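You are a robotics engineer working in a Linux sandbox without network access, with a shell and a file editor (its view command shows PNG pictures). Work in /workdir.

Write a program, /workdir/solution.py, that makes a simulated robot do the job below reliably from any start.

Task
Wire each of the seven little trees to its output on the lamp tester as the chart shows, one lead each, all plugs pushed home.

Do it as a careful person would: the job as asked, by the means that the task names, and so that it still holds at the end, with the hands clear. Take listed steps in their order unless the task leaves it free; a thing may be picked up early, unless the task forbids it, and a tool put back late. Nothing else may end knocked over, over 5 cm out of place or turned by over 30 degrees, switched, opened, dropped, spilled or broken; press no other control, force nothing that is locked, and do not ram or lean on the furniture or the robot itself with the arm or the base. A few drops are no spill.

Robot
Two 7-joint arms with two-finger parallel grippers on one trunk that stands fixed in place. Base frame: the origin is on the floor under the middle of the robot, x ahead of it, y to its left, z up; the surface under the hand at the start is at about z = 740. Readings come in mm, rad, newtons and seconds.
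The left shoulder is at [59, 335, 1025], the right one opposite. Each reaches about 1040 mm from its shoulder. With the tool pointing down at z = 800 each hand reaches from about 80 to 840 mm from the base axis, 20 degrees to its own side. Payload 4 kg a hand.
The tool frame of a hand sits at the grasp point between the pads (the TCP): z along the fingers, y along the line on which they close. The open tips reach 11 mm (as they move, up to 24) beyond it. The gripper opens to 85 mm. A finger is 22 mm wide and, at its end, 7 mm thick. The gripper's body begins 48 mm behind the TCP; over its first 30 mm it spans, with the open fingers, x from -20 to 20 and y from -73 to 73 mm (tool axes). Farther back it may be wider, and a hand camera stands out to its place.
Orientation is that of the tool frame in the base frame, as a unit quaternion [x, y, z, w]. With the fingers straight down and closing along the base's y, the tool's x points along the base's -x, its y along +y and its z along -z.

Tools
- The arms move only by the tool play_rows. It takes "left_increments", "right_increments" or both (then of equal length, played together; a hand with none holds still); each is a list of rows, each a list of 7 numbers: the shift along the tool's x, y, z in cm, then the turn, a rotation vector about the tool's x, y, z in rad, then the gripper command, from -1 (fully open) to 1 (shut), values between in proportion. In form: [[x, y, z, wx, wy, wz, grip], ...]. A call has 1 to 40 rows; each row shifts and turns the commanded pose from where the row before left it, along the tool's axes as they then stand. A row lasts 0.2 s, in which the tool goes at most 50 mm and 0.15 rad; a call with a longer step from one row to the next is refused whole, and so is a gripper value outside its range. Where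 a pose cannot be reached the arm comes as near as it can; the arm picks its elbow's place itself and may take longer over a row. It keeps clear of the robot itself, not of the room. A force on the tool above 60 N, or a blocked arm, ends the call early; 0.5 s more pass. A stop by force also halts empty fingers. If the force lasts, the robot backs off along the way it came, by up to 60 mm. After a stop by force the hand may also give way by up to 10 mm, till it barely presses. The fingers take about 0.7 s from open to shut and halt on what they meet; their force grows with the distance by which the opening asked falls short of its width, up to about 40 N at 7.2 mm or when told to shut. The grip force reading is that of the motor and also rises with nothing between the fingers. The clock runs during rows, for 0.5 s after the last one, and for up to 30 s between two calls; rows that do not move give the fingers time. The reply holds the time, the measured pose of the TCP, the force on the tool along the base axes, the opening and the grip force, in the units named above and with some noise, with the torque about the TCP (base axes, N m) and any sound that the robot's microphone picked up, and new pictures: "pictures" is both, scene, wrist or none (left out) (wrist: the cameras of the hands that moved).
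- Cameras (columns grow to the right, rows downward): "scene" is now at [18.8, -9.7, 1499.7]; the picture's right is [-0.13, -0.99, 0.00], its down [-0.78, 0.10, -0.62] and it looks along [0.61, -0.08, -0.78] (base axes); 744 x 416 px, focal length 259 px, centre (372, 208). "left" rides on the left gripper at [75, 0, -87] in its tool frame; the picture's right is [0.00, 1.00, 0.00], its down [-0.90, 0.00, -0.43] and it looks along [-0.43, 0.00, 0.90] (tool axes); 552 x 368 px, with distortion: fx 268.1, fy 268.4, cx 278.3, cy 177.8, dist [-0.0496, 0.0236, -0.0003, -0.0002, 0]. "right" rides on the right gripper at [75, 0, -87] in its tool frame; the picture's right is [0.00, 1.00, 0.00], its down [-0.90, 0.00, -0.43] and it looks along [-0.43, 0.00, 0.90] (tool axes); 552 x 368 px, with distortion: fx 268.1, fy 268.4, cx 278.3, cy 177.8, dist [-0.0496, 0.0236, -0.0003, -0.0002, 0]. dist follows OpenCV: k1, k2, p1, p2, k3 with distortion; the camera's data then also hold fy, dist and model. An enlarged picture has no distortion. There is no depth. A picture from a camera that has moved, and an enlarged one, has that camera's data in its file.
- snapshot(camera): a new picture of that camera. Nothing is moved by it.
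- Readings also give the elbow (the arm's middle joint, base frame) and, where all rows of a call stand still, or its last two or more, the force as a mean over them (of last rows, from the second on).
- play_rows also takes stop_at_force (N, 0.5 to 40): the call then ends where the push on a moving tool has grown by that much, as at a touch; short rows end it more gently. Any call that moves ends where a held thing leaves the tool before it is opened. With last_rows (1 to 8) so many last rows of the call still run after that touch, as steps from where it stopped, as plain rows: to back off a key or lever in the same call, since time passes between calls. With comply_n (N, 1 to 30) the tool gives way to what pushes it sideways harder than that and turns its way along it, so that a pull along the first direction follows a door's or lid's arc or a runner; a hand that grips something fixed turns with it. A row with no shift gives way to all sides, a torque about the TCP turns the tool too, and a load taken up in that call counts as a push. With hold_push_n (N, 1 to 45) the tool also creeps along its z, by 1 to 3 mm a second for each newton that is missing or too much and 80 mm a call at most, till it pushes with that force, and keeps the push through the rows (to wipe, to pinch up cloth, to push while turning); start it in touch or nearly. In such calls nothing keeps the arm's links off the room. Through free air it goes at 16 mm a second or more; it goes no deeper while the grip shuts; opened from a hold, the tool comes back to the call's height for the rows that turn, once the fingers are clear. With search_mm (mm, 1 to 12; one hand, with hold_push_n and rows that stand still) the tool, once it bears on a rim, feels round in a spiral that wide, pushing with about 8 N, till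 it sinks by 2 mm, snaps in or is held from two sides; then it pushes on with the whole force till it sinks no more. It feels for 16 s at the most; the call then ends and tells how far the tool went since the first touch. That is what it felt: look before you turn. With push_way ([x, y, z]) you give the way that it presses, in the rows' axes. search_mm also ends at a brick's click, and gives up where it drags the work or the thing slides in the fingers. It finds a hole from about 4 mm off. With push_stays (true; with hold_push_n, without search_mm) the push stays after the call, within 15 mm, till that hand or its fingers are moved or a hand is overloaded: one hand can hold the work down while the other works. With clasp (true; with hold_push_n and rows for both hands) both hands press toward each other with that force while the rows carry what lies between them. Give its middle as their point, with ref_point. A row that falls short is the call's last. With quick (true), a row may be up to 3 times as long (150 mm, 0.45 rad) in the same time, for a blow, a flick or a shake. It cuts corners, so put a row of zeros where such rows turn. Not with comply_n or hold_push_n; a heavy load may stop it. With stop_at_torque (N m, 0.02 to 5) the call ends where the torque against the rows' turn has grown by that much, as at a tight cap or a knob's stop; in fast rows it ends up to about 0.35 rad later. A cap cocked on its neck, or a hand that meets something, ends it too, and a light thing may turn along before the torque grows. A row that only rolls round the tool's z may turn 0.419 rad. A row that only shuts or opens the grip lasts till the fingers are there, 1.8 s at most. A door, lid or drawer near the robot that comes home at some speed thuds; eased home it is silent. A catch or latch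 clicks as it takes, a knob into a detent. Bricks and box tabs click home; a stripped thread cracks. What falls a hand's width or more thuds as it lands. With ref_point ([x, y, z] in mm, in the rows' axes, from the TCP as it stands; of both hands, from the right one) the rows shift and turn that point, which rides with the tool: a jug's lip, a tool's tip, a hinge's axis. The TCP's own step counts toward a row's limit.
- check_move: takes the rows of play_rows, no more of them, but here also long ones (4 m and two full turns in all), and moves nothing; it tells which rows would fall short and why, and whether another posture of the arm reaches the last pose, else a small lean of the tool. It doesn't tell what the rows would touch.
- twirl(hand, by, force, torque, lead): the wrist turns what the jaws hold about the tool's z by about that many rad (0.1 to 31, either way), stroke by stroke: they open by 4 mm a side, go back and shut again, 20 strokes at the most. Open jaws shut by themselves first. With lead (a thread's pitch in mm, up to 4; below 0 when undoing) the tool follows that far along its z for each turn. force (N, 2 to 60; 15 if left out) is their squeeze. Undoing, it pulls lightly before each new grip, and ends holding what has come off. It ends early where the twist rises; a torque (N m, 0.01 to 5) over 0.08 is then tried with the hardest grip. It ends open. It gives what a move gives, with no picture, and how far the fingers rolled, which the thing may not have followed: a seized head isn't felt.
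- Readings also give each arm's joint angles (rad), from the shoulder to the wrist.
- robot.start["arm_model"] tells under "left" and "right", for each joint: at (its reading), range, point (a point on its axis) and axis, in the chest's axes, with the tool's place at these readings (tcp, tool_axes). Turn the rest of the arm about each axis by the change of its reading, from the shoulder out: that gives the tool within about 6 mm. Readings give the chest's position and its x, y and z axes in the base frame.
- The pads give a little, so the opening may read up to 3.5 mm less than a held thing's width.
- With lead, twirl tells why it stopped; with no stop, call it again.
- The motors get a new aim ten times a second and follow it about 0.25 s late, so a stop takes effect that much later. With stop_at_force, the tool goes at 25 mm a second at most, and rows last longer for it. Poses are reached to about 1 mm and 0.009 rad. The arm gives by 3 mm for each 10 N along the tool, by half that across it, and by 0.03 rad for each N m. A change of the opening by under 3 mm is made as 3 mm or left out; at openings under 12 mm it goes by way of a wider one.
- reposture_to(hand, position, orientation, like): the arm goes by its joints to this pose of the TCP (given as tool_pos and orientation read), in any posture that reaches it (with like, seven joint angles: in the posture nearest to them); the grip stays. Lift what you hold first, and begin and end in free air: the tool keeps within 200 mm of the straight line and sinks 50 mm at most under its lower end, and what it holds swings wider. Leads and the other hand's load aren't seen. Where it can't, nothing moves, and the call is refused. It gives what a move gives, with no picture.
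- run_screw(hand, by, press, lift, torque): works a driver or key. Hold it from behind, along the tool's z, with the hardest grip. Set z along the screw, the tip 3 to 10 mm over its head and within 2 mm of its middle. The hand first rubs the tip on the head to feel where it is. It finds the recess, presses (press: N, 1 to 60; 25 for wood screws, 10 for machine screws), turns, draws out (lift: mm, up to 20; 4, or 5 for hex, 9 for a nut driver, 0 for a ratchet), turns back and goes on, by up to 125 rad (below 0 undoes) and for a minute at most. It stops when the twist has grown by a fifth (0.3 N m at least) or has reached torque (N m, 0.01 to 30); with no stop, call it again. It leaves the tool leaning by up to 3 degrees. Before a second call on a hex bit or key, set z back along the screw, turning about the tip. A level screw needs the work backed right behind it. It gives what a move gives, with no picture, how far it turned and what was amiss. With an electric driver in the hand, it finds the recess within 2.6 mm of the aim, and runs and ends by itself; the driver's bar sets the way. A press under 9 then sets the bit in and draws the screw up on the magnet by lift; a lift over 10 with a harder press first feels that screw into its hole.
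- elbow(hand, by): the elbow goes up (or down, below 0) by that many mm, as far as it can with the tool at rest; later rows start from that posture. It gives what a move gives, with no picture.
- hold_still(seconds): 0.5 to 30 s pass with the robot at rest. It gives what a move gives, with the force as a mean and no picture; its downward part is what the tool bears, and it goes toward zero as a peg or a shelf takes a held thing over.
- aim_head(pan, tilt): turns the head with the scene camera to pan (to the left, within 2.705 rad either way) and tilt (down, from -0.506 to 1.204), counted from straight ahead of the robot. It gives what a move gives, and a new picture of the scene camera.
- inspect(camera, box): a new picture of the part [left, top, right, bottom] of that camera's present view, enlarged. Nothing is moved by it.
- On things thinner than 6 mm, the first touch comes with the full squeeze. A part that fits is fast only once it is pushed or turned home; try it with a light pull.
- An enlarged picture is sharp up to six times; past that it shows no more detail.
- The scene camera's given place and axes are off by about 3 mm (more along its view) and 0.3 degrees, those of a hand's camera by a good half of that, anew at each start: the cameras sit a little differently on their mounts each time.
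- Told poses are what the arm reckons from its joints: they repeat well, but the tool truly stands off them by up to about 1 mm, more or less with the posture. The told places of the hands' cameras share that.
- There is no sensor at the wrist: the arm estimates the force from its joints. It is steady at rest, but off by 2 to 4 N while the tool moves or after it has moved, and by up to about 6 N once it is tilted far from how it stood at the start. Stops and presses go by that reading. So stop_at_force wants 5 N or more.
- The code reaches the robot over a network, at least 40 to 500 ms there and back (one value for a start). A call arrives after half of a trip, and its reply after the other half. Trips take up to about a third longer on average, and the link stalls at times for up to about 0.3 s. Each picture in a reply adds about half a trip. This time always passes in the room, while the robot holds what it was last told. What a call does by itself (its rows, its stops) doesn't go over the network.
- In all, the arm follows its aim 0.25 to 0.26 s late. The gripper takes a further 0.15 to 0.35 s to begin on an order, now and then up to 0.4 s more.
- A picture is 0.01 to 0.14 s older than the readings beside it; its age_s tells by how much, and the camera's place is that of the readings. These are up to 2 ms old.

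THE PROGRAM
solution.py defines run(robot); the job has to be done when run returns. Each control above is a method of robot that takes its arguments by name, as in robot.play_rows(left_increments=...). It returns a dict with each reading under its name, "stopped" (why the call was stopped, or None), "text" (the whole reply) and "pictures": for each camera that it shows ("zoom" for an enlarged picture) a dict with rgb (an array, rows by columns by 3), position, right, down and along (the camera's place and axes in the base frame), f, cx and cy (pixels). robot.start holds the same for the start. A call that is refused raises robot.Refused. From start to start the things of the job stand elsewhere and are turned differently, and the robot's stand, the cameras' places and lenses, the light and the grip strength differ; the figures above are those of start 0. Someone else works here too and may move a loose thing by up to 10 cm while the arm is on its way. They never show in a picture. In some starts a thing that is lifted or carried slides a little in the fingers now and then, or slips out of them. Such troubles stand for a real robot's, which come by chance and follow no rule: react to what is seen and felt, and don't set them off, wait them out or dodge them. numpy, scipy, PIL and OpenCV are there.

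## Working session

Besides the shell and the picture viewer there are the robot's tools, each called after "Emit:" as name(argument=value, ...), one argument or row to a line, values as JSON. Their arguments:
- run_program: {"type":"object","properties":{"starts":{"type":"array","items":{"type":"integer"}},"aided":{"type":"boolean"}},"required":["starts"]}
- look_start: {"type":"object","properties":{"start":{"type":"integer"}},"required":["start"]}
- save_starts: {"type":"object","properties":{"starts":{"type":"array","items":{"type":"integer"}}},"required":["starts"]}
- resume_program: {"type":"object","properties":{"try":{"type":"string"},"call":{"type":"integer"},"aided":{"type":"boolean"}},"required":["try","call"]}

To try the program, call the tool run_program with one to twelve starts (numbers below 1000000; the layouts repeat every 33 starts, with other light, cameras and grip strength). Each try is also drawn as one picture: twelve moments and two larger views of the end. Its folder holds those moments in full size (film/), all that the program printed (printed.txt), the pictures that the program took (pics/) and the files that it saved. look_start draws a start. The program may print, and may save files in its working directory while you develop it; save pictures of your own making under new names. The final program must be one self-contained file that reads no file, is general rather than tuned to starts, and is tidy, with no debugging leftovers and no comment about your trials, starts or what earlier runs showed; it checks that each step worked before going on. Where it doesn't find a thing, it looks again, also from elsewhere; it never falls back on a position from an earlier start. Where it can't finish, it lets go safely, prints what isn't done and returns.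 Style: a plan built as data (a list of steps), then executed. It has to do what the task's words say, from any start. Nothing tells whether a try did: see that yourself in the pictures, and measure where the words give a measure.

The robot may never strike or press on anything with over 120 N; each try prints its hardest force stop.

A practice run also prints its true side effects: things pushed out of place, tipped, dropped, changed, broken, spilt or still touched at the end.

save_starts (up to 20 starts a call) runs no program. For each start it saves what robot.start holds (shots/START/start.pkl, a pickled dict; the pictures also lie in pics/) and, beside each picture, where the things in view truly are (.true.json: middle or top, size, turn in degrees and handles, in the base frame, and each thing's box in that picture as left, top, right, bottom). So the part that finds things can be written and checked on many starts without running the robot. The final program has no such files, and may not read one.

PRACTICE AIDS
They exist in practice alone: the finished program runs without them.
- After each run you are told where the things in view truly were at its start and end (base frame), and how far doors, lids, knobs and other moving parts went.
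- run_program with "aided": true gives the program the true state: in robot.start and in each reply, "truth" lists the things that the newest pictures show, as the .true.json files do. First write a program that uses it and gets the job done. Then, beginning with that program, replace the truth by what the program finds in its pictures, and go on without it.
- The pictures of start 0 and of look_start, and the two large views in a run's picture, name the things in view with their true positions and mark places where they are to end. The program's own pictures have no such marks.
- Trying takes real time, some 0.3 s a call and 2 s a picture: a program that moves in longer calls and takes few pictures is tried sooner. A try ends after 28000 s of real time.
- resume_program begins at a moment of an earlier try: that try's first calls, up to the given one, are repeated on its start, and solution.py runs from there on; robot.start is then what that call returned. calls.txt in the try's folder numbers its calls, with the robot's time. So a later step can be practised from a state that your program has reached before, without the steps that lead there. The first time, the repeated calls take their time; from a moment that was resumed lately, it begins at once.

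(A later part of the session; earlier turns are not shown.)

```bash
cd /workdir; cat src/c_leads.py src/e_choices.py
```

```text
# ---------------------------------------------------------------- plugs and cords

@dataclass(eq=False)
class Plug:
    """An end of a lead, loose on the table or in a socket."""
    place: np.ndarray
    yaw: float
    socket: Socket = None
    doubtful: bool = False
    partner: "Plug" = None
    cord: np.ndarray = None
    sureness: float = 0.0

    def point(self, along, across=0.0):
        return (self.place + np.multiply.outer(along, ahead(self.yaw))
                + np.multiply.outer(across, leftward(self.yaw)))

    def lies_as(self, other, distance):
        return np.linalg.norm(self.place - other.place) < distance and abs(wrap(self.yaw - other.yaw)) < 0.6


class TableView(View):
    """The table from above, with maps of where it is hidden by cords and by plugs."""

    def mapped(self, boxes):
        behind = np.zeros(self.seen.shape, np.uint8)
        for box in boxes:
            outline = self.pixel(slide_to_height(box.corners(), self.eye, self.origin[2]))[::-1].T
            cv2.fillConvexPoly(behind, cv2.convexHull(np.int32(outline.round())), 1)
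        red, green, blue = np.moveaxis(blur(self.rgb + 1, 0.6 / self.step), -1, 0)
        tint = green - (red + blue) / 2
        clear = self.seen & (behind == 0)
        lit = clear & (green >= np.percentile(green[clear], 50))
        bare_tint, bare_green = (self.background(image) for image in (tint, green))
        bare_tint = np.maximum(bare_tint, 1)
        self.light = green / bare_green
        on_table = blur(np.float32(clear & (bare_tint > 0.2 * np.median(tint[lit]))), 1 / self.step)
        self.on_table = on_table > 0.5
        self.cords = np.clip(1 - tint / bare_tint, 0, 1) * self.on_table
        self.grey = np.clip(1 - tint / green / np.median((tint / green)[lit]), 0, 1) * self.seen
        return self

    def background(self, image):
        size = int(27 / self.step) | 1
        filled = cv2.morphologyEx(blur(image, 1.5 / self.step), cv2.MORPH_CLOSE, np.ones((size, size)))
        return blur(filled, 2 / self.step)

    def outline(self, image, places, yaws, along, across):
        """The mean of a map over points of a plug's outline, for plugs at many places and yaws."""
        axis = np.stack([np.cos(yaws), np.sin(yaws), 0 * yaws], -1)
        side = np.cross(axis, places - self.eye)
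        side /= np.linalg.norm(side, axis=-1, keepdims=True)
        a, b = grid(along, across).T[..., None]
        points = places[:, None] + a * axis[:, None] + b * side[:, None]
        return self.sample(image, slide_to_height(points, self.eye, self.origin[2])).mean(-1)

    def body_fit(self, places, yaws):
        inside = self.outline(self.grey, places, yaws, span(-11, 11, 4.4), [-4.5, -1.5, 1.5, 4.5])
        beside = self.outline(self.grey, places, yaws, span(-11, 11, 4.4), [-7.5, 7.5])
        beyond = self.outline(self.grey, places, yaws, [-18, -15, 15, 18], [-5.5, 5.5])
        ends = self.outline(self.grey, places, yaws, [-22, -19, -16, 16, 19, 22], [0])
        return inside - 0.4 * beside - 0.4 * beyond + 0.3 * ends

    def pin_fit(self, places, yaws):
        """How much the end ahead looks like a pin: bright, thin and without a cord."""
        return (self.outline(self.light, places, yaws, span(17, 23, 2), [-1, 0, 1])
                - self.outline(self.grey, places, yaws, span(15, 19, 2), [-2, 2])
                - self.outline(self.cords, places, yaws, span(31, 43, 3), [-2, 0, 2]))

    def plugs(self):
        """The plugs in the view. One whose pin is not plain is doubtful, and may be listed both ways round."""
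        solid = blur(self.grey * self.cords * (self.light < 0.8), 4.5 / self.step)
        found = []
        for place in self.place(*peaks(solid, int(9 / self.step) | 1, 0.33)):
            yaw = 0.0
            for shift, turn in ((4.0, np.pi / 2), (1.5, 0.2), (0.6, 0.06)):
                tries = grid(*[np.linspace(-shift, shift, 5)] * 2, [0], np.linspace(-turn, turn, 13 if turn > 1 else 7))
                fits = self.body_fit(place + tries[:, :3], yaw + tries[:, 3])
                place, yaw = place + tries[fits.argmax(), :3], yaw + tries[fits.argmax(), 3]
            found.append((fits.max(), place, yaw))
        plugs = []
        for fit, place, yaw in sorted(found, key=lambda item: -item[0]):
            apart = [abs(local(place, other.place, other.yaw)) / [20, 11] for other in plugs]
            if fit > 0.68 and all(gap.max() > 1 for gap in apart):
                ways = wrap(np.array([yaw, yaw + np.pi]))
                pins = self.pin_fit(np.array([place, place]), ways)
                plugs += [Plug(place, way, doubtful=pin < -0.35 or np.ptp(pins) < 0.5)
                          for way, pin in zip(ways, pins) if pin > pins.max() - 0.5]
        return plugs


def seated_plug(socket):
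    return Plug(socket.place - BODY_END * ahead(socket.box.yaw), socket.box.yaw, socket)


def follow_cords(view, plugs):
    """For each two plugs, the cost and course of the likeliest cord between them."""
    stride, turns = CORD_STRIDE, np.array([0, -0.06, 0.06, -0.14, 0.14, -0.27, 0.27, -0.45, 0.45, -0.7, 0.7])
    astray = np.where(view.on_table, 3 * (1 - blur(view.cords, 0.8 / view.step) / 0.85).clip(0, 1) ** 2, 1.2)
    tails = np.array([slide_to_height(plug.point(CONE_END), view.eye, view.origin[2]) for plug in plugs])
    tails = tails[:, 0] + 1j * tails[:, 1]
    yaws = np.array([plug.yaw for plug in plugs])
    seated = np.array([plug.socket is not None for plug in plugs], int)

    source, side = grid(np.arange(len(plugs)), np.arange(-4, 5)).T
    place = tails[source] + 1j * side * np.exp(1j * yaws[source])
    heading, cost = yaws[source] + np.pi, 0.05 * side ** 2
    history = [(place, source)]
    best = np.full((len(plugs), len(plugs)), np.inf)
    ends = {}
    for n in range(1, int((CORD_LENGTH + 90) / stride)):
        before = np.repeat(np.arange(len(place)), len(turns))
        turn = np.tile(turns, len(place))
        source, heading = source[before], heading[before] + turn
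        move = stride * np.exp(1j * heading)
        place = place[before] + move
        cost = cost[before] + 9 * turn ** 2
        for point in (place, place - move / 2):
            cost += view.sample(astray, np.stack([point.real, point.imag], -1), outside=1.2) / 2
        least = np.full(len(plugs), np.inf)
        np.minimum.at(least, source, cost)
        keep = np.flatnonzero(cost < least[source] + 9)
        keep = keep[np.argsort(cost[keep])]
        cell = np.int64([source[keep], place[keep].real / 3, place[keep].imag / 2.5, heading[keep] / 0.2]).T
        keep = keep[np.unique(cell @ [1 << 48, 1 << 32, 1 << 16, 1], return_index=True)[1]]
        keep = keep[np.argsort(cost[keep] - least[source[keep]])[:250 * len(plugs)]]
        source, place, heading, cost = source[keep], place[keep], heading[keep], cost[keep]
        history.append((place, before[keep]))

        for k in np.flatnonzero((cost == least[source]) & (n * stride < CORD_LENGTH)):
            on_cord = view.sample(astray, np.array([[place[k].real, place[k].imag]]), outside=1.2) < 0.5
            if on_cord and n - ends.get((source[k], None), [0])[0] <= 6:
                ends[source[k], None] = n, k, 0
        gap = (tails - place[:, None]) * np.exp(-1j * yaws)
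        for k, target in np.argwhere((abs(gap.real) <= stride) & (abs(gap.imag) < 7)):
            raised = seated[source[k]] + seated[target]
            excess = n * stride + gap[k, target].real - (CORD_LENGTH + 15 * raised)
            total = (cost[k] + 0.1 * gap[k, target].imag ** 2 + 9 * wrap(heading[k] - yaws[target]) ** 2
                     + 0.5 * (excess / (6 + 5 * raised)) ** 2)
            if total < best[source[k], target]:
                best[source[k], target], ends[source[k], target] = total, (n, k, excess)

    courses = {}
    for pair, (n, k, excess) in ends.items():
        course = []
        for place, before in history[n::-1]:
            course.append([place[k].real, place[k].imag])
            k = before[k]
        courses[pair] = slide_to_height(np.insert(course[::-1], 2, view.origin[2], 1), view.eye, CORD_Z)
        EXCESS[pair] = excess
    return best, courses

EXCESS = {}

def cheapest_pairing(costs, alone):
    """The cheapest way to pair the ends, given what each costs if left alone: (cost, pairs)."""
    @lru_cache(maxsize=None)
    def solve(rest):
        if not rest:
            return 0.0, ()
        options = [(solve(rest[1:])[0] + alone[rest[0]], solve(rest[1:])[1])]
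        for k, other in enumerate(rest[1:], 1):
            if costs[rest[0], other] < alone[rest[0]] + alone[other]:
                cost, pairs = solve(rest[1:k] + rest[k + 1:])
                options.append((cost + costs[rest[0], other], pairs + ((rest[0], other),)))
        return min(options)

    return solve(tuple(range(len(costs))))


def pair_plugs(view, plugs, wired, earlier):
    """Give each plug its partner, its cord and how sure that is.

    Wired are the sockets that belong together; pairs among the earlier plugs count where they still lie.
    Returns the plugs without the doubtful ones that no cord leads to.
    """
    if not plugs:
        return []
    alone = [6.0 if plug.doubtful else 26.0 for plug in plugs]
    one_way, courses = follow_cords(view, plugs)
    costs = np.minimum(one_way, one_way.T)
    np.fill_diagonal(costs, np.inf)
    former = [next((old for old in earlier if old.sureness > 10 and plug.lies_as(old, 18)), None) for plug in plugs]
    for i, j in combinations(range(len(plugs)), 2):
        if former[i] and former[j] and former[i].partner is former[j]:
            costs[i, j] = costs[j, i] = min(costs[i, j], 40) - 12
    index = {plug.socket: k for k, plug in enumerate(plugs) if plug.socket}
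    for i, j in combinations(index.values(), 2):
        costs[i, j] = costs[j, i] = np.inf
    for i, j in ((index[a], index[b]) for a, b in wired if a in index and b in index):
        costs[[i, j]] = costs[:, [i, j]] = np.inf
        costs[i, j] = costs[j, i] = 0
    for k, plug in enumerate(plugs):
        plug.cord = courses.get((k, None), plug.point([CONE_END]))
    total, pairs = cheapest_pairing(costs, alone)
    for i, j in pairs:
        without = costs.copy()
        without[i, j] = without[j, i] = np.inf
        sureness = cheapest_pairing(without, alone)[0] - total
        if one_way[j, i] < one_way[i, j]:
            i, j = j, i
        course = courses.get((i, j))
        for plug, partner, order in ((plugs[i], plugs[j], 1), (plugs[j], plugs[i], -1)):
            plug.partner, plug.sureness = partner, sureness
            if one_way[i, j] < 60:
                plug.cord = course[::order]
            plug.cost, plug.excess = one_way[i, j], EXCESS.get((i, j))
    return [plug for plug in plugs if plug.partner or not plug.doubtful]


# ---------------------------------------------------------------- what to take, and how

@dataclass
class Scene:
    """What one look of the head camera showed."""
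    boxes: list
    view: TableView
    plugs: list
    setbacks: list

    def seated(self, socket):
        return next(plug for plug in self.plugs if plug.socket == socket)

    def other_plugs(self, *plugs):
        """All plugs but these, as level points with their radius."""
        return np.concatenate([np.zeros((0, 3))] + [
            np.c_[other.point(span(-22, 26, 4))[:, :2], [4, 4, 4] + [7] * 6 + [5, 2, 2, 2]]
            for other in self.plugs if other not in plugs])

    def other_cords(self, plug):
        """The cords of all other leads, as level points with their radius."""
        return np.concatenate([np.zeros((0, 3))] + [
            cord_points(other.cord) for other in self.plugs if other not in (plug, plug.partner)])

    @cached_property
    def edge_room(self):
        """A map of how far the table's edge, or a box, is from each point."""
        return ndimage.distance_transform_edt(np.pad(self.view.on_table, 1))[1:-1, 1:-1] * self.view.step

    def setbacks_near(self, place):
        """How often a try to take hold of something here has failed."""
        return sum(np.linalg.norm((place - other)[:2]) < 12 for other in self.setbacks)

    def depth(self, points):
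        """How far points lie in front of the row of boxes."""
        return np.mean([box.place[0] for box in self.boxes]) - np.asarray(points)[..., 0]


def cord_points(cord):
    points = np.concatenate([cord, (cord[1:] + cord[:-1]) / 2])
    return np.c_[points[:, :2], np.full(len(points), CORD_RADIUS)]


def room_for_fingers(others, place, yaw, opening):
    """The gap between fingers that come down here and the nearest of the other things."""
    beyond = abs(local(others, place, yaw)) - [FINGER_WIDTH / 2, opening / 2 + FINGER_THICKNESS]
    return np.min(beyond.max(1) - others[:, 2], initial=50.0)


@dataclass
class Grasp:
    """The fingers come down at landing along the plug, and from there slide to its body.

    In a shallow grasp their tips stay above the cords beside the plug. Near a box the hand leans away from it.
    """
    hand: Hand
    plug: Plug
    landing: float
    opening: float
    shallow: bool
    lean: float
    backs_out: bool = False
    fit_to_plug_in: bool = True
    cost: float = 0.0

    @property
    def dip(self):
        """How much lower the one finger ends than the middle between the tips."""
        return 14 * abs(np.sin(self.lean))

    @property
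    def depth(self):
        height = max(self.dip + 1, (2 * CORD_RADIUS + 0.5) * self.shallow)
        return FINGER_TIPS - (PLUG_RADIUS - height) / np.cos(self.lean)

    def pose(self, along):
        return Pose(self.plug.point(along), self.plug.yaw, self.lean).drawn_back(self.depth)


def plan_grasp(scene, plug, hand):
    """How this hand can take a loose plug without catching another cord; None if it cannot."""
    plugs = scene.other_plugs(plug)
    things = np.r_[plugs, scene.other_cords(plug), cord_points(plug.cord[12:])]
    along, across = local(things, plug.place, plug.yaw).T
    crossings = along[abs(across) < 5]

    def crossed(low, high):
        return bool(((crossings > low) & (crossings < high)).any())

    def possible(pose):
        return (hand.reaches(pose) and hand.reaches(replace(pose, lean=0.0).at(HOVER_Z))
                and pose.clear_of(scene.boxes))

    setbacks = scene.setbacks_near(plug.place)
    options = []
    for landing, opening, usable, cost in ((GRIP_AT, OPEN, not crossed(-26, 8), 0),
                                           (-36, PINCH, not crossed(-50, -12), 25),
                                           (41, 3, not crossed(12, 55), 30)):
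        room = room_for_fingers(plugs, plug.point(landing), plug.yaw, opening)
        shallow = room_for_fingers(things, plug.point(landing), plug.yaw, opening) < 1.5
        if usable and room > -1 and setbacks < 2:
            leaning = (Grasp(hand, plug, landing, opening, shallow, lean) for lean in (0, -0.1, 0.1, -0.2, 0.2, -0.3, 0.3))
            grasp = next((g for g in leaning if possible(g.pose(landing)) and possible(g.pose(GRIP_AT))), None)
            if grasp:
                grasp.backs_out = landing <= GRIP_AT and crossed(-14, 32)
                grasp.fit_to_plug_in = abs(grasp.lean) < 0.25 and not crossed(-15, 15)
                grasp.cost = (cost + 40 * shallow + 15 * max(0.0, 3 - room) + 100 * abs(grasp.lean)
                              + 50 * (setbacks + plug.doubtful + crossed(-30, 32)))
                options.append(grasp)
    return min(options, key=lambda grasp: grasp.cost, default=None)


def seated_pose(place, yaw, lean, depth=GRASP_Z - PLUG_Z):
    """The pose of a hand whose plug, held so deep, is home in a socket at this place."""
    return Pose(place - (BODY_END - GRIP_AT) * ahead(yaw), yaw, lean).drawn_back(depth)


def plan_lean(hand, socket, filled):
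    """The least lean with which this hand reaches a socket between the plugs; None if there is none."""
    box = socket.box
    neighbours = np.array([box.socket(k) - BODY_END * ahead(box.yaw) for k in filled if k != socket.index])
    for lean in -hand.side * span(0, 0.75, 0.05):
        pose = seated_pose(socket.place, box.yaw, lean)
        if hand.reaches(pose.moved(PUSH_RESERVE)):
            gaps = np.linalg.norm(pose.hull()[:, None] - neighbours.reshape(-1, 3), axis=2)
            return lean if np.all(gaps > PLUG_RADIUS + 4) else None
    return None


def best_hand(hands, thing):
    """The hand that reaches a socket or a box most easily."""
    return min(hands, key=lambda hand: np.linalg.norm(thing.place - hand.shoulder))


def free_spots(scene, lead, anchor):
    """Where on the table a plug may lie, its cord running to anchor: (places, yaws, how crowded)."""
    others = cKDTree(np.r_[scene.other_plugs(*lead), scene.other_cords(lead[0]), np.zeros((1, 3))][:, :2])
    places = grid(scene.depth(np.zeros(3)) - span(70, 230, 10), span(-510, 510, 15), [PLUG_Z])
    ways = (places - anchor) * [1, 1, 0]
    axes = places[:, None] + span(-45, 30, 15)[:, None] * (ways / np.linalg.norm(ways, axis=1)[:, None])[:, None]
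    room = others.query(axes[..., :2])[0].min(1)
    edge = scene.view.sample(scene.edge_room, axes).min(1)
    crowding = 3 * (45 - room).clip(0) + 8 * (55 - edge).clip(0) + (abs(places[:, 1]) - 450).clip(0)
    return places, np.arctan2(ways[:, 1], ways[:, 0]), crowding


def can_take_at(scene, hand, pose):
    return (hand.reaches(pose) and hand.reaches(pose.at(HOVER_Z)) and pose.clear_of(scene.boxes, 15)
            and 0.3 < hand.side * hand.own_yaw(pose.yaw) < 3.5)


def choose_landing(scene, grasp, socket, taker):
    """Where a hoisted lead's lower plug is best set down for the taker: (cost, pose); None if nowhere."""
    anchor = socket.place - 75 * ahead(socket.box.yaw)
    places, yaws, costs = free_spots(scene, (grasp.plug, grasp.plug.partner), anchor)
    slack = LAID_LENGTH - np.linalg.norm(places - anchor, axis=1)
    costs += 1.2 * slack + 3 * (abs(scene.depth(places) - 140) - 15).clip(0)
    for k in np.argsort(costs):
        pose = Pose(at_height(places[k], GRASP_Z), yaws[k])
        if slack[k] > 0 and can_take_at(scene, taker, pose):
            if grasp.hand.ease(grasp.hand.hoisted(pose.moved(TRAIL_SLIDE).place)) > 0:
                return costs[k], pose
    return None


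def choose_lead(scene, hands, socket, mate):
    """The best unused lead for a socket: (grasp of one plug, landing of the other); None if none can be taken.

    Leads near the boxes go first, since the loops will cover that part of the table,
    and so do leads that the other hand would find hard to take.
    """
    taker, options = best_hand(hands, mate), []
    for hand, other in (hands, hands[::-1]):
        lean = plan_lean(hand, socket, socket.box.filled)
        for plug in scene.plugs if lean is not None else []:
            grasp = plug.socket is None and plan_grasp(scene, plug, hand)
            if grasp and grasp.fit_to_plug_in:
                rival = plug.partner and plan_grasp(scene, plug.partner, other)
                cost = (grasp.cost + 200 * abs(lean) + 0.7 * np.mean(scene.depth(plug.cord)) + 1000 * (hand is not taker)
                        + 5 * max(0, 30 - len(plug.cord)) - 0.6 * (min(rival.cost, 100) if rival else 100))
                options.append((cost, grasp))
    landings = [(cost, grasp, choose_landing(scene, grasp, socket, taker))
                for cost, grasp in sorted(options, key=lambda option: option[0])[:4]]
    options = [(cost + landing[0], grasp, landing[1]) for cost, grasp, landing in landings if landing]
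    return min(options, key=lambda option: option[0])[1:] if options else None


def choose_grasp(scene, hands, plug, socket=None):
    """The best grasp of this plug, fit for plugging it in if a socket is given; None if there is none."""
    options = []
    for hand in hands:
        grasp = plan_grasp(scene, plug, hand)
        lean = plan_lean(hand, socket, socket.box.filled) if socket else 0.0
        if grasp and lean is not None and (grasp.fit_to_plug_in or socket is None):
            options.append((grasp.cost + 60 * abs(lean) + 20 * abs(hand.own_yaw(plug.yaw)), grasp))
    return min(options, key=lambda option: option[0])[1] if options else None


def choose_spot(scene, plug, hands):
    """A free spot on the table, away from where this plug lay, that all these hands reach.

    An unused lead may lie under others, so its plug is not taken back over them.
    """
    begun = plug.partner and plug.partner.socket
    anchor = plug.cord[-1] if begun else plug.cord[len(plug.cord) // 3]
    places, yaws, costs = free_spots(scene, (plug,), anchor)
    travel = np.linalg.norm(places - plug.place, axis=1)
    costs += 0.3 * travel + 1000 * (travel < 50)
    if begun:
        slack = CORD_LENGTH - 10 - np.linalg.norm(places - anchor, axis=1)
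        costs += 0.5 * slack + 1000 * (slack < 0)
    else:
        costs += 3 * (-local(places, plug.place, plug.yaw)[:, 0]).clip(0)
    for k in np.argsort(costs):
        pose = Pose(at_height(places[k], GRASP_Z), yaws[k])
        if all(can_take_at(scene, hand, pose) for hand in hands):
            return pose
    raise Mishap("there is no free spot on the table")


def choose_tug(scene, hands, plug, far_end):
    """Where to pinch a plug's cord and where to pull it: (hand, from, to); None if nowhere.

    The pull draws out the plug itself, or with far_end the other end of its cord.
    """
    others, options = np.r_[scene.other_plugs(plug), scene.other_cords(plug)], []
    cord = plug.cord[::-1] if far_end else plug.cord
    held = plug.socket if far_end else plug.partner and plug.partner.socket
    for k in range(4, len(cord) - (12 if held else 4)):
        way = cord[k + 2] - cord[k - 2]
        heading = np.arctan2(way[1], way[0])
        room = room_for_fingers(others, cord[k], heading, PINCH)
        if room < -1:
            continue
        cost = k + 4 * max(0.0, 5 - room) + 40 * scene.setbacks_near(cord[k])
        for swerve in (0, -0.5, 0.5, -1.0, 1.0):
            goal = cord[k] + 75 * ahead(heading + swerve)
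            if held and np.linalg.norm(goal - cord[-1]) > 0.85 * CORD_STRIDE * (len(cord) - k):
                continue
            if 60 < scene.depth(goal) < 255:
                options += [(cost + 12 * abs(swerve) + 0.4 * max(0.0, 120 - scene.depth(goal)) + abs(hand.own_yaw(yaw)),
                             hand, Pose(at_height(cord[k], GRASP_Z), yaw), Pose(at_height(goal, GRASP_Z), yaw))
                            for hand in hands for yaw in (heading, heading + np.pi)]
    for _, hand, start, end in sorted(options, key=lambda option: option[0]):
        if all(hand.reaches(pose) and hand.reaches(pose.at(HOVER_Z)) and pose.clear_of(scene.boxes, 1)
               for pose in (start, end)):
            return hand, start, end
    return None
```

```bash
cd /workdir; cat src/f_job.py src/z_debug.py
```

```text
# ---------------------------------------------------------------- the work

class Bench:
    """The robot at the bench, with what it knows of the things there."""

    def __init__(self, robot):
        self.robot = robot
        self.hands = [Hand(robot, "left"), Hand(robot, "right")]
        self.head = self.middle = self.boxes = self.scene = None
        self.connections, self.setbacks = [], []
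        self.head_error = HeadError()

    # ---- looking

    def zoom(self, depths, heights, widths):
        """An enlarged head picture of a region, given from the middle of the row of boxes."""
        points = np.array([self.middle + [x, y, z] for x, z in zip(depths, heights) for y in widths])
        pixels = project(self.head, points).clip(0, self.head["rgb"].shape[1::-1])
        box = [int(v) for v in (*pixels.min(0), *pixels.max(0))]
        return self.robot.inspect(camera="scene", box=box)["pictures"]["zoom"]

    def table_pictures(self):
        return [self.zoom((-300, 100), (TABLE, TABLE + 70), widths) for widths in ((-20, 560), (-560, 20))]

    def find_things(self):
        """Find the boxes, and read from the chart which tree's socket belongs to which output."""
        for hand in self.hands:
            hand.opening = OPEN
            hand.park()
        for pan, tilt in ((0, 0.85), (0.15, 0.75), (-0.15, 0.95), (0.4, 0.85), (-0.4, 0.85)):
            self.head = self.robot.aim_head(pan=pan, tilt=tilt)["pictures"]["scene"]
            view = View.level([self.head], TROUGH_TOP * UP, 0.0, (350, 950), (-700, 700), 4.0)
            red, green, blue = np.moveaxis(view.rgb, -1, 0)
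            lawn = view.place(*np.nonzero((green > 2 * blue) & (green > 1.15 * red) & (green > 50)))
            if len(lawn) < 100:
                continue
            self.middle = np.array([np.percentile(lawn[:, 0], 5), np.percentile(lawn[:, 1], [2, 98]).mean(), 0])
            cams = self.table_pictures()
            self.boxes = find_boxes(cams, self.middle)
            chart = read_chart(self.zoom((130, 330), (TABLE + 20, TABLE + 390), (-300, 300)))
            if self.boxes and chart:
                tester, *troughs = self.boxes
                trees = [Socket(box, k) for box in troughs for k in range(box.count)]
                unlike = [[np.linalg.norm(ring_colour(cams, tree) - colour) for colour, _ in chart] for tree in trees]
                self.connections = [(trees[t], Socket(tester, chart[c][1] - 1))
                                    for t, c in zip(*linear_sum_assignment(unlike))]
                return
        raise Mishap("the boxes and the chart were not found")

    def survey(self):
        """With the hands out of the way, see where the boxes and all leads are now."""
        for hand in self.hands:
            hand.park()
        cams = self.table_pictures()
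        for box in self.boxes:
            if not follow_box(cams, box):
                raise Mishap(f"the {box.name} is not to be seen")
            box.filled = {k for k in box.filled if not looks_empty(cams, Socket(box, k))}
            box.snapped &= box.filled
        view = TableView.level(cams, at_height(self.middle, PLUG_Z), 0.0,
                               (-LEADS_DEPTH, 120), (-LEADS_HALF_WIDTH, LEADS_HALF_WIDTH)).mapped(self.boxes)
        seated = [seated_plug(Socket(box, k)) for box in self.boxes for k in sorted(box.filled)]
        shown = [slide_to_height(plug.place, view.eye, PLUG_Z) for plug in seated]
        plugs = seated + [plug for plug in view.plugs()
                          if all(np.linalg.norm(plug.place - place) > 18 for place in shown)]
        plugs = pair_plugs(view, plugs, self.connections, self.scene.plugs if self.scene else [])
        self.scene = Scene(self.boxes, view, plugs, self.setbacks)
        return self.scene

    def hover(self, hand, place, yaw):
        """Look at the table from above a place."""
        above = Pose(at_height(place, HOVER_Z), yaw).moved(-25)
        while not above.clear_of(self.boxes, 8):
            above = above.moved(up=12)
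        hand.move(above.at(max(above.place[2], TREE_TOP + 35)), above, look=True)
        view = TableView.level([hand.camera], at_height(place, PLUG_Z), yaw, (-75, 50), (-60, 60), 0.5)
        return view.mapped(self.boxes)

    # ---- handling plugs and cords

    def take(self, grasp):
        """Take a loose plug by its body and lift it."""
        hand, seen = grasp.hand, grasp.plug
        self.setbacks.append(seen.place)
        hand.opening = grasp.opening
        expected = Plug(self.head_error.corrected(seen.place), seen.yaw)
        near = [plug for plug in self.hover(hand, expected.place, seen.yaw).plugs() if plug.lies_as(expected, 14)]
        if not near:
            raise Mishap("the plug is not where it was")
        grasp = replace(grasp, plug=min(near, key=lambda plug: np.linalg.norm(plug.place - expected.place)))
        LOG("hover", (grasp.plug.place - expected.place)[:2], wrap(grasp.plug.yaw - seen.yaw), grasp.plug.doubtful)
        self.head_error.learn(seen.place, grasp.plug.place)

        landing = grasp.pose(grasp.landing)
        hand.move(landing.drawn_back(hand.pose.place[2] - GRASP_Z - 10), landing.drawn_back(16))
        hand.feel(landing.drawn_back(-9))
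        height = (hand.pose.drawn_back(-FINGER_TIPS).place[2] - grasp.dip) - TABLE
        LOG("touch", height, grasp.shallow)
        if height > 3 * CORD_RADIUS:
            raise Mishap("the fingers came down on something")
        on_cord = height > CORD_RADIUS + 0.3
        grasp.shallow |= on_cord
        landing, grip = (grasp.pose(along).moved(up=np.clip(height - 2 * CORD_RADIUS * on_cord, -1.2, 1.2))
                         for along in (grasp.landing, GRIP_AT))
        hand.move(landing)
        if grasp.landing != GRIP_AT:
            hand.set_opening(OPEN)
            if hand.feel(grip, force=8):
                raise Mishap("the fingers could not slide to the plug")
        hand.set_opening(SHUT)
        if not hand.holds_plug:
            raise Mishap("the fingers did not close on the plug alone")
        hand.depth = grasp.depth
        grip = grip.moved(-28 if grasp.backs_out else 0)
        hand.move(grip, grip.drawn_back(CARRY_Z - GRASP_Z), stride=15)
        if not hand.holds_plug:
            raise Mishap("the plug slipped")
        self.setbacks.pop()

    def draw_out(self, hand, landing):
        """Hoist a lead from under the others, and trail its lower plug on the table to the landing."""
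        start, touchdown = hand.pose, landing.moved(TRAIL_SLIDE)
        tops = [hand.hoisted(place) for place in np.linspace(start.place, touchdown.place, 9)]
        if hand.feel(next(top for top in tops if hand.ease(top) > 0), force=9, stride=14):
            self.setbacks.append(start.place)
            hand.move(start, stride=28)
            raise Mishap("the lead is caught or has slipped")
        SNAP(hand, "top")
        hand.move(tops[-1], stride=14, slack=10)
        SNAP(hand, "over")
        hand.move(hand.hoisted(touchdown.moved(-TRAIL_LENGTH).place, TRAIL_Z), stride=18, slack=10)
        SNAP(hand, "trail")

    def carry(self, hand, goal):
        """Carry a plug to a pose, passing well in front of the boxes."""
        start, end = hand.pose, replace(goal.at(CARRY_Z), yaw=hand.own_yaw(goal.yaw))
        for back in span(0, 160, 20):
            way = [replace(pose, place=pose.place - [back * share, 0, 0])
                   for pose, share in ((start, 1.0), (end, 0.5))] + [end]
            path = [step for a, b in zip([start] + way, way) for step in a.steps_to(b, 20)]
            if all(step.clear_of(self.boxes, 0) and step.moved(25).clear_of(self.boxes, 0) for step in path[1:]):
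                break
        hand.move(*way, stride=28, slack=5)
        hand.move(goal, stride=12, look=True)
        if not hand.holds_plug:
            raise Mishap("the plug slipped")

    def lay_down(self, hand, spot):
        spot = spot.at(PLUG_Z + hand.depth)
        self.carry(hand, spot.moved(up=22))
        hand.feel(spot)
        hand.set_opening(OPEN)

    def plug_in(self, hand, socket):
        """Push the plug in this hand home into a socket, and let go of it."""
        yaw, lean = socket.box.yaw, plan_lean(hand, socket, socket.box.filled)
        guess = self.head_error.corrected(socket.place)
        self.carry(hand, seated_pose(guess, yaw, lean, hand.depth).moved(-42))
        centre_camera(hand)
        place = find_socket(hand, socket, guess)
        self.head_error.learn(socket.place, place)
        home = seated_pose(place, yaw, lean, hand.depth)
        hand.move(home.moved(-30), home.moved(BODY_END - PIN_END - 4), stride=8)
        hand.heard_snap = False

        def missed():
            LOG("push", hand.heard_snap, local(hand.pose.place, home.place, yaw), hand.pose.place[2] - home.place[2], "lean", lean, "cam", hand.camera_shift)
            return not hand.heard_snap and local(hand.pose.place, home.place, yaw)[0] < -4

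        hand.push()
        if missed():
            hand.search()
            hand.push()
            if missed():
                hand.move(hand.pose.moved(-30), stride=8)
                raise Mishap(f"the pin did not find {socket}")
        self.leave_in(hand, socket)

    def leave_in(self, hand, socket):
        hand.set_opening(OPEN)
        socket.box.filled.add(socket.index)
        if hand.heard_snap:
            socket.box.snapped.add(socket.index)

    def tug(self, plug, far_end=False):
        """Pull a lead a little way by its cord, to bring an end of it out into the open."""
        choice = choose_tug(self.scene, self.hands, plug, far_end)
        if choice is None:
            raise Mishap("the cord cannot be pinched anywhere")
        hand, start, end = choice
        LOG("tug", hand.name, start.place, end.place)
        self.setbacks.append(start.place)
        hand.opening = PINCH
        expected = self.head_error.corrected(start.place)
        view = self.hover(hand, expected, start.yaw)
        piece = plug.cord[np.linalg.norm(plug.cord - at_height(start.place, CORD_Z), axis=1) < 22]
        across = span(-6, 6, 0.5)
        shifts = expected - start.place + across[:, None] * leftward(start.yaw)
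        cover = view.sample(blur(view.cords, 3), slide_to_height(piece + shifts[:, None], view.eye, PLUG_Z)).mean(1)
        best = (cover - 0.02 * abs(across)).argmax()
        if cover[best] < 0.45:
            raise Mishap("the cord is not where it was")
        start = replace(start, place=start.place + shifts[best])
        hand.move(start.at(hand.pose.place[2] - 10), start.moved(up=20))
        hand.feel(start.moved(up=-3))
        hand.move(hand.pose.moved(up=0.7))
        hand.set_opening(SHUT)
        LOG("pinch", hand.width, hand.pose.place)
        if not 1.0 < hand.width < 5.5:
            raise Mishap("the fingers did not close on one cord")
        hand.feel(start.moved(up=4), end.moved(up=4), force=8)
        hand.set_opening(PINCH)

    def let_go(self):
        """Bring the hands to rest, with what they held laid on the table."""
        for hand in self.hands:
            if hand.holds and hand.pose.place[2] > GRASP_Z + 8:
                low = replace(hand.pose, lean=0.0, pitch=0.0).at(CARRY_Z)
                while not low.at(GRASP_Z).clear_of(self.boxes, 45):
                    low = replace(low, place=low.place - [15, 0, 0])
                hand.play(hand.rows([low, low.at(GRASP_Z + 25)], 20, rest=0))
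                hand.feel(low.at(GRASP_Z))
            if hand.opening == SHUT:
                hand.set_opening(OPEN)
            try:
                hand.park()
            except Mishap:
                hand.robot.hold_still(seconds=0.5)

    # ---- the steps of the plan

    def steady(self, box):
        """Push a light box gently against the rail behind it, so that it does not give way to the plugs."""
        hand = best_hand(self.hands, box)
        hand.opening = WIDE
        face = Pose(at_height(self.head_error.corrected(box.place), box.top - 22), 0.0, pitch=-0.25).drawn_back(11)
        before = face.moved(-32 - WIDE / 2 * abs(np.tan(box.yaw)))
        hand.move(before.at(TREE_TOP + 45), before)
        box.steady = hand.feel(face.moved(35), force=14, stride=3)
        LOG("steady", box.name, box.steady, hand.pose.place - face.place, hand.reply[hand.name + "_force"])
        hand.move(hand.pose.moved(-25))

    def press_home(self, socket):
        """Take a plug that sits in its socket anew, and push it the rest of the way."""
        hand = best_hand(self.hands, socket)
        lean = plan_lean(hand, socket, socket.box.filled)
        if lean is None:
            raise Mishap(f"no hand reaches {socket}")
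        grip = seated_pose(self.head_error.corrected(socket.place), socket.box.yaw, lean).moved(-8)
        hand.opening = OPEN
        hand.move(grip.drawn_back(70).moved(-30).at(TREE_TOP + 45), grip.drawn_back(70), grip.drawn_back(25))
        if hand.feel(grip, force=8):
            raise Mishap("the fingers came down on something")
        hand.heard_snap = False
        hand.set_opening(SHUT)
        if not hand.holds_plug:
            raise Mishap("the fingers did not close on the plug")
        hand.push()
        LOG("press", hand.heard_snap, hand.pose.place - grip.place)
        self.leave_in(hand, socket)

    def begin_lead(self, socket, mate):
        choice = choose_lead(self.scene, self.hands, socket, mate)
        if choice is None:
            loose = [plug for plug in self.scene.plugs if plug.socket is None]
            if not loose:
                raise Mishap("no loose plug is to be seen")
            taker = best_hand(self.hands, mate)
            return self.free(max(loose, key=lambda plug: taker.side * plug.place[1]), taker)
        grasp, landing = choice
        LOG("first", socket, grasp.hand.name, grasp.plug.place, grasp.plug.yaw, grasp.landing, grasp.lean, grasp.cost, "to", landing.place, landing.yaw)
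        self.take(grasp)
        self.draw_out(grasp.hand, landing)
        self.plug_in(grasp.hand, socket)

    def finish_lead(self, socket, begun):
        plug = begun.partner
        if plug is None:
            return self.tug(begun, far_end=True)
        grasp = choose_grasp(self.scene, self.hands, plug, socket)
        LOG("second", socket, plug.place, plug.yaw, plug.sureness, grasp and (grasp.hand.name, grasp.landing, grasp.lean, round(grasp.cost)))
        if grasp is None or plug.sureness < 6:
            return self.free(plug, best_hand(self.hands, socket))
        self.take(grasp)
        self.plug_in(grasp.hand, socket)

    def free(self, plug, taker):
        """Bring a plug to where it lies in the open, and in the taker's reach."""
        grasp = choose_grasp(self.scene, self.hands, plug)
        LOG("free", plug.place, grasp and grasp.hand.name)
        if grasp is None:
            return self.tug(plug)
        spot = choose_spot(self.scene, plug, {grasp.hand, taker})
        self.take(grasp)
        self.lay_down(grasp.hand, spot)


@dataclass
class Steady:
    """A step: set a box against the rail."""
    box: Box
    tries: int = 0

    @property
    def done(self):
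        return self.box.steady or len(self.box.snapped) == self.box.count

    def work(self, bench):
        bench.steady(self.box)

    def __str__(self):
        return f"set the {self.box.name} against the rail"


@dataclass
class Fill:
    """A step: push a plug home into socket; its lead's other plug belongs in mate."""
    socket: Socket
    mate: Socket
    tries: int = 0

    @property
    def done(self):
        return self.socket.snapped

    def work(self, bench):
        if self.socket.filled:
            bench.press_home(self.socket)
        elif self.mate.filled:
            bench.finish_lead(self.socket, bench.scene.seated(self.mate))
        else:
            bench.begin_lead(self.socket, self.mate)

    def __str__(self):
        return f"push a plug home into {self.socket}"


def make_plan(bench):
    """First the boxes, then two steps for each tree: its output, and the tree itself.

    Each hand fills its farthest output first, while there is room to lean over the nearer ones.
    """
    def order(connection):
        tree, output = connection
        hand = best_hand(bench.hands, tree)
        return -hand.side, hand.side * output.place[1]

    return [Steady(box) for box in bench.boxes] + [
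        step for tree, output in sorted(bench.connections, key=order)
        for step in (Fill(output, tree), Fill(tree, output))]


def carry_out(bench, plan):
    """Look, and work at the first step that is not done, until all are done or one fails too often."""
    step = plan[0]
    while step.tries < TRIES:
        try:
            bench.survey()
            step = next((step for step in plan if not step.done), None)
            if step is None:
                return
            step.work(bench)
        except (Mishap, bench.robot.Refused) as trouble:
            print(f"{step}: {trouble}")
            bench.let_go()
        step.tries += 1


def run(robot):
    bench = Bench(robot)
    try:
        bench.find_things()
    except (Mishap, robot.Refused) as trouble:
        print(f"Nothing is wired: {trouble}")
        return
    plan = make_plan(bench)
    carry_out(bench, plan)
    bench.let_go()
    undone = [step for step in plan if not step.done]
    for step in undone:
        print(f"Not done: {step}")
    if not undone:
        print("All seven trees are wired.")


# ======== development only
import pickle, time, traceback
np.set_printoptions(precision=2, suppress=True, linewidth=170)
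_STATE = {"n": 0, "t": 0.0, "s": 0}
def LOG(*a):
    with open("log.txt", "a") as f:
        print(f"#{_STATE['n']} {_STATE['t']:.0f}s", *[round(float(v), 2) if isinstance(v, (float, np.floating)) else v for v in a], file=f)
_print = print
def print(*a, **k):
    if "file" not in k:
        LOG("!!", *a)
        _STATE["s"] += 1
        if _STATE["s"] > 3 and "All seven" not in a[0]: return
        a = (f"#{_STATE['n']}",) + tuple(str(v).replace("push a plug home into socket", "").replace(" of the", "")[:110] for v in a)
    _print(*a, **k)

class _Spy:
    def __init__(s, robot):
        s.robot, s.start, s.Refused = robot, robot.start, robot.Refused
    def __getattr__(s, name):
        def call(**k):
            r = getattr(s.robot, name)(**k)
            _STATE["n"] += 1
            _STATE["t"] = r.get("t", _STATE["t"])
            if name == "play_rows":
                h = "left" if "left_increments" in k else "right"
                extra = [l for l in r["text"].split("\n") if not l.startswith(("left_", "right_", "chest", "head", "t:", "left joints", "right joints", "stops so", "stopped"))]
                with open("moves.txt", "a") as f:
                    _print(_STATE["n"], r["t"], h[0], len(k[h + "_increments"]), r[h + "_tool_pos"], r[h + "_force"], r[h + "_grip_width"], np.round(r[h + "_joint angles"], 1).tolist(), (r["stopped"] or "").split("; the commanded")[0], *extra, file=f)
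            return r
        return call

def _draw(view, plugs):
    im = np.ascontiguousarray(np.clip(view.rgb, 0, 255).astype(np.uint8))
    cols = [(255,0,0),(0,0,255),(255,0,255),(255,140,0),(0,200,255),(255,255,0),(140,0,200),(255,255,255)] * 4
    px = lambda p: tuple(int(round(v)) for v in view.pixel(slide_to_height(p, view.eye, PLUG_Z)[:2])[::-1])
    done, n = set(), 0
    for k, p in enumerate(plugs):
        if p.cord is not None and id(p) not in done:
            done.add(id(p.partner)); cv2.polylines(im, [np.int32([px(q) for q in p.cord])], False, cols[n], 1, cv2.LINE_AA); n += 1
        cv2.line(im, px(p.point(0.)), px(p.point(34.)), (255,60,60), 1, cv2.LINE_AA); cv2.circle(im, px(p.place), 2, (0,255,0), -1)
        if not p.socket: cv2.putText(im, "%.0f" % p.sureness, px(p.point(20.) + [14, 10, 0]), 0, .4, (0,0,120), 1, cv2.LINE_AA)
    return im

_survey, _pictures = Bench.survey, Bench.table_pictures
def _table_pictures(self):
    self.cams = _pictures(self)
    return self.cams
def _survey2(self):
    t = time.process_time()
    scene = _survey(self)
    im = _draw(scene.view, scene.plugs)
    cv2.putText(im, "#%d" % _STATE["n"], (5, 25), 0, .8, (255, 0, 0), 2)
    cv2.imwrite("sv%03d.jpg" % _STATE["n"], im[:, :, ::-1])
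    pickle.dump(dict(cams=self.cams, boxes=[dict(vars(b)) for b in self.boxes], middle=self.middle, head=self.head,
                     wired=[[(self.boxes.index(s.box), s.index) for s in w] for w in self.connections],
                     hands=[(0, h.camera_shift) for h in self.hands], err=vars(self.head_error)), open("sv%03d.pkl" % _STATE["n"], "wb"))
    LOG("survey", len(scene.plugs), *[(b.place[:2].round(1).tolist(), round(float(np.degrees(b.yaw)), 1)) for b in self.boxes], "rings", max(RINGS, default=0)); RINGS.clear()
    return scene
Bench.survey, Bench.table_pictures = _survey2, _table_pictures

_run, _plan = run, make_plan
def SNAP(hand, name):
    if SNAPS:
        hand.robot.snapshot(camera="scene"); LOG("snap", name, hand.pose.place, hand.reply[hand.name + "_force"])
def make_plan(bench):
    plan = _plan(bench)
    LOG("plan", [s.socket.index + 1 for s in plan[3::2]])
    return plan[:STEPS]
def run(robot):
    try:
        _run(_Spy(robot))
    except Exception:
        LOG(traceback.format_exc()); _print(traceback.format_exc()[-600:])
```

```bash
cd /workdir; cat solution.py | tail -50; cat tmp/fn.sh tmp/mk.sh tmp/sv.py tmp/sum.py tmp/off.py tmp/ed.py
```

```text
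def carry_out(bench, plan):
    """Look, and work at the first step that is not done, until all are done or one fails too often."""
    step = plan[0]
    while step.tries < TRIES:
        try:
            bench.survey()
            step = next((step for step in plan if not step.done), None)
            if step is None:
                return
            step.work(bench)
        except (Mishap, bench.robot.Refused) as trouble:
            print(f"{step}: {trouble}")
            bench.let_go()
        step.tries += 1


def run(robot):
    bench = Bench(robot)
    try:
        bench.find_things()
    except (Mishap, robot.Refused) as trouble:
        print(f"Nothing is wired: {trouble}")
        return
    plan = make_plan(bench)
    carry_out(bench, plan)
    bench.let_go()
    undone = [step for step in plan if not step.done]
    for step in undone:
        print(f"Not done: {step}")
    if not undone:
        print("All seven trees are wired.")
np.set_printoptions(precision=1, suppress=True, linewidth=170)
def LOG(*a): pass
def SNAP(*a): pass
def T(h,n,near=None):
    r=h.robot.snapshot(camera=h.name); p=h.pose.place
    t=sorted([t for t in r.get("truth",[]) if t["name"]=="lead plug"],key=lambda t:np.linalg.norm(t["centre"]-p))[:1]
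    print(n,p,np.round(h.reply[h.name+"_force"]),h.width,h.reply[h.name+"_grip_force"],[(t["centre"],t.get("tilt")) for t in t],"SNAP"*h.heard_snap,"%.1fs"%h.reply["t"])
def run(robot):
    h=Hand(robot,"left"); h.opening=SHUT
    def look(n):
        out=[]
        for k in range(n):
            r=robot.snapshot(camera="scene")
            t=[t["centre"] for t in r["truth"] if t["name"]=="lead plug" and 752<t["centre"][2]<900 and t["centre"][2]!=770]
            out.append(np.int32(t).tolist()); h.reply=robot.hold_still(seconds=0.5)
        print("%.1f"%h.reply["t"],h.pose.place,str(out).replace(" ",""))
    look(14)
mv_ () 
{ 
    awk -v a=$2 -v b=$3 '$1>=a && $1<=b' runs/$1/moves.txt | sed -E 's/ \[(-?[0-9.]+, ){6}-?[0-9.]+\]//; s/stopped in row ([0-9]+) \((left|right) hand\): the force on the tool changed by as much as was asked/T\1/; s/, /,/g' | cut -c1-${4:-200}
}
#!/bin/bash
# mk.sh < body : experiment program on top of the library
cd /workdir; cat src/[a-y]_*.py > solution.py; cat >> solution.py <<'X'
np.set_printoptions(precision=1, suppress=True, linewidth=170)
def LOG(*a): pass
def SNAP(*a): pass
def T(h,n,near=None):
    r=h.robot.snapshot(camera=h.name); p=h.pose.place
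    t=sorted([t for t in r.get("truth",[]) if t["name"]=="lead plug"],key=lambda t:np.linalg.norm(t["centre"]-p))[:1]
    print(n,p,np.round(h.reply[h.name+"_force"]),h.width,h.reply[h.name+"_grip_force"],[(t["centre"],t.get("tilt")) for t in t],"SNAP"*h.heard_snap,"%.1fs"%h.reply["t"])
X
cat >> solution.py
import sys,cv2,numpy as np
# sv.py cols scale files : survey overlays, cropped
cols=int(sys.argv[1]); k=float(sys.argv[2]); ims=[]
for f in sys.argv[3:]:
    i=cv2.imread('/workdir/runs/'+f+('' if '.' in f else '.jpg'))[20:,70:-70].copy(); cv2.putText(i,f,(3,i.shape[0]-6),0,.55,(0,255,255),1); ims.append(cv2.resize(i,None,fx=k,fy=k,interpolation=cv2.INTER_AREA))
while len(ims)%cols: ims.append(ims[0]*0)
cv2.imwrite('/workdir/tmp/m.png',np.vstack([np.hstack(ims[r:r+cols]) for r in range(0,len(ims),cols)]))
import sys,re,glob,numpy as np
# sum.py run-prefix : one-line digests
for d in sorted(sum((glob.glob('/workdir/runs/'+a+'*') for a in sys.argv[1:]),[])):
    L=open(d+'/log.txt').read().splitlines(); out=[]; land=None
    nums=lambda s:[float(v) for v in re.findall(r'-?\d+\.?\d*(?:e-?\d+)?',s)]
    for l in L:
        m=re.match(r'#(\d+) (\d+)s (\S+) ?(.*)',l)
        if not m: out.append('\n   TB '+l[:100]); continue
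        n,t,k,r=m.groups()
        if k=='first': land=nums(r.split(' to ')[1]); g=nums(r.split('[')[1].split(' to ')[0]); out.append('| #%s o%s%s'%(n,r.split()[1],'' if g[-1]<1 else '(c%d)'%g[-1]))
        elif k=='second':
            v=nums(r.split('[')[1])
            if land: out.append('L(%d,%d,%.1f)'%(v[0]-land[0],v[1]-land[1],v[3]-land[3])); land=None
            if v[4]<25: out.append('sure%d'%v[4])
            if 'None' in r: out.append('NOGRASP')
            elif v[-1]>0: out.append('c%d'%v[-1])
        elif k=='push':
            v=nums(r.split('[')[1]); ok='True' in r
            if not ok or abs(v[1])>1.5 or v[0]>9 or v[0]<0: out.append('%s%s(%.0f,%.0f)'%('P2' if r.startswith('2') else 'P','' if ok else 'F',v[0],v[1]))
        elif k=='hover':
            v=nums(r)
            if np.hypot(*v[:2])>4.5: out.append('hov(%.0f,%.0f)'%tuple(v[:2]))
        elif k=='touch':
            if abs(nums(r)[0])>1: out.append('touch%.0f'%nums(r)[0])
        elif k=='steady': out.append('S%s%s%.0f'%(r[0],'' if 'True' in r else 'F',nums(r.split('[')[1])[0]))
        elif k=='!!': out.append('!!#%s %s'%(n,r.split(': ')[-1][:60]) if 'Not done' not in r else 'X')
        elif k in('reposture','free','tug','press','pinch','lift'): out.append('%s#%s'%(k,n))
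    print(d.split('/')[-1],L[-1].split()[1],' '.join(out),'\n')
import sys,pickle,glob,json,time,os
def load_src():
    src=''.join(open(f).read() for f in sorted(glob.glob('/workdir/src/[a-y]_*.py')))
    open('/workdir/tmp/core.py','w').write(src)
load_src()
sys.path.insert(0,'/workdir/tmp')
from core import *
import core
def pic(path):
    c=json.load(open(path[:-4]+'.json')); c['rgb']=cv2.imread(path)[:,:,::-1].copy(); return c
def save(im,name='m'): cv2.imwrite(f'/workdir/tmp/{name}.png',np.clip(im,0,255).astype(np.uint8)[:,:,::-1] if im.ndim==3 else np.clip(im,0,255).astype(np.uint8))
np.set_printoptions(precision=2,suppress=True,linewidth=170)
core.LOG=print; core.SNAP=lambda *a:None
class _R:
    start=pickle.load(open('/workdir/shots/0/start.pkl','rb'))
def bench_of(path):
    d=pickle.load(open(path if path[0]=='/' else '/workdir/runs/'+path,'rb')); b=Bench(_R); b.middle=d['middle']; b.head=d['head']
    b.boxes=new_boxes()
    for bx,v in zip(b.boxes,d['boxes']): vars(bx).update(v)
    b.connections=[tuple(Socket(b.boxes[i],k) for i,k in w) for w in d['wired']]
    for h,(bias,cs) in zip(b.hands,d['hands']): h.park=lambda:None; h.camera_shift=cs
    b.cams=d['cams']; b.table_pictures=lambda:d['cams']
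    return b
class Ed:
    def __init__(s,name): s.p='/workdir/src/'+name; s.s=open(s.p).read()
    def r(s,a,b):
        assert s.s.count(a)==1,(s.s.count(a),a); s.s=s.s.replace(a,b); return s
    def between(s,a,b,new):
        i=s.s.index(a); j=s.s.index(b,i) if b else len(s.s); s.s=s.s[:i]+new+s.s[j:]; return s
    def w(s): open(s.p,'w').write(s.s)
```

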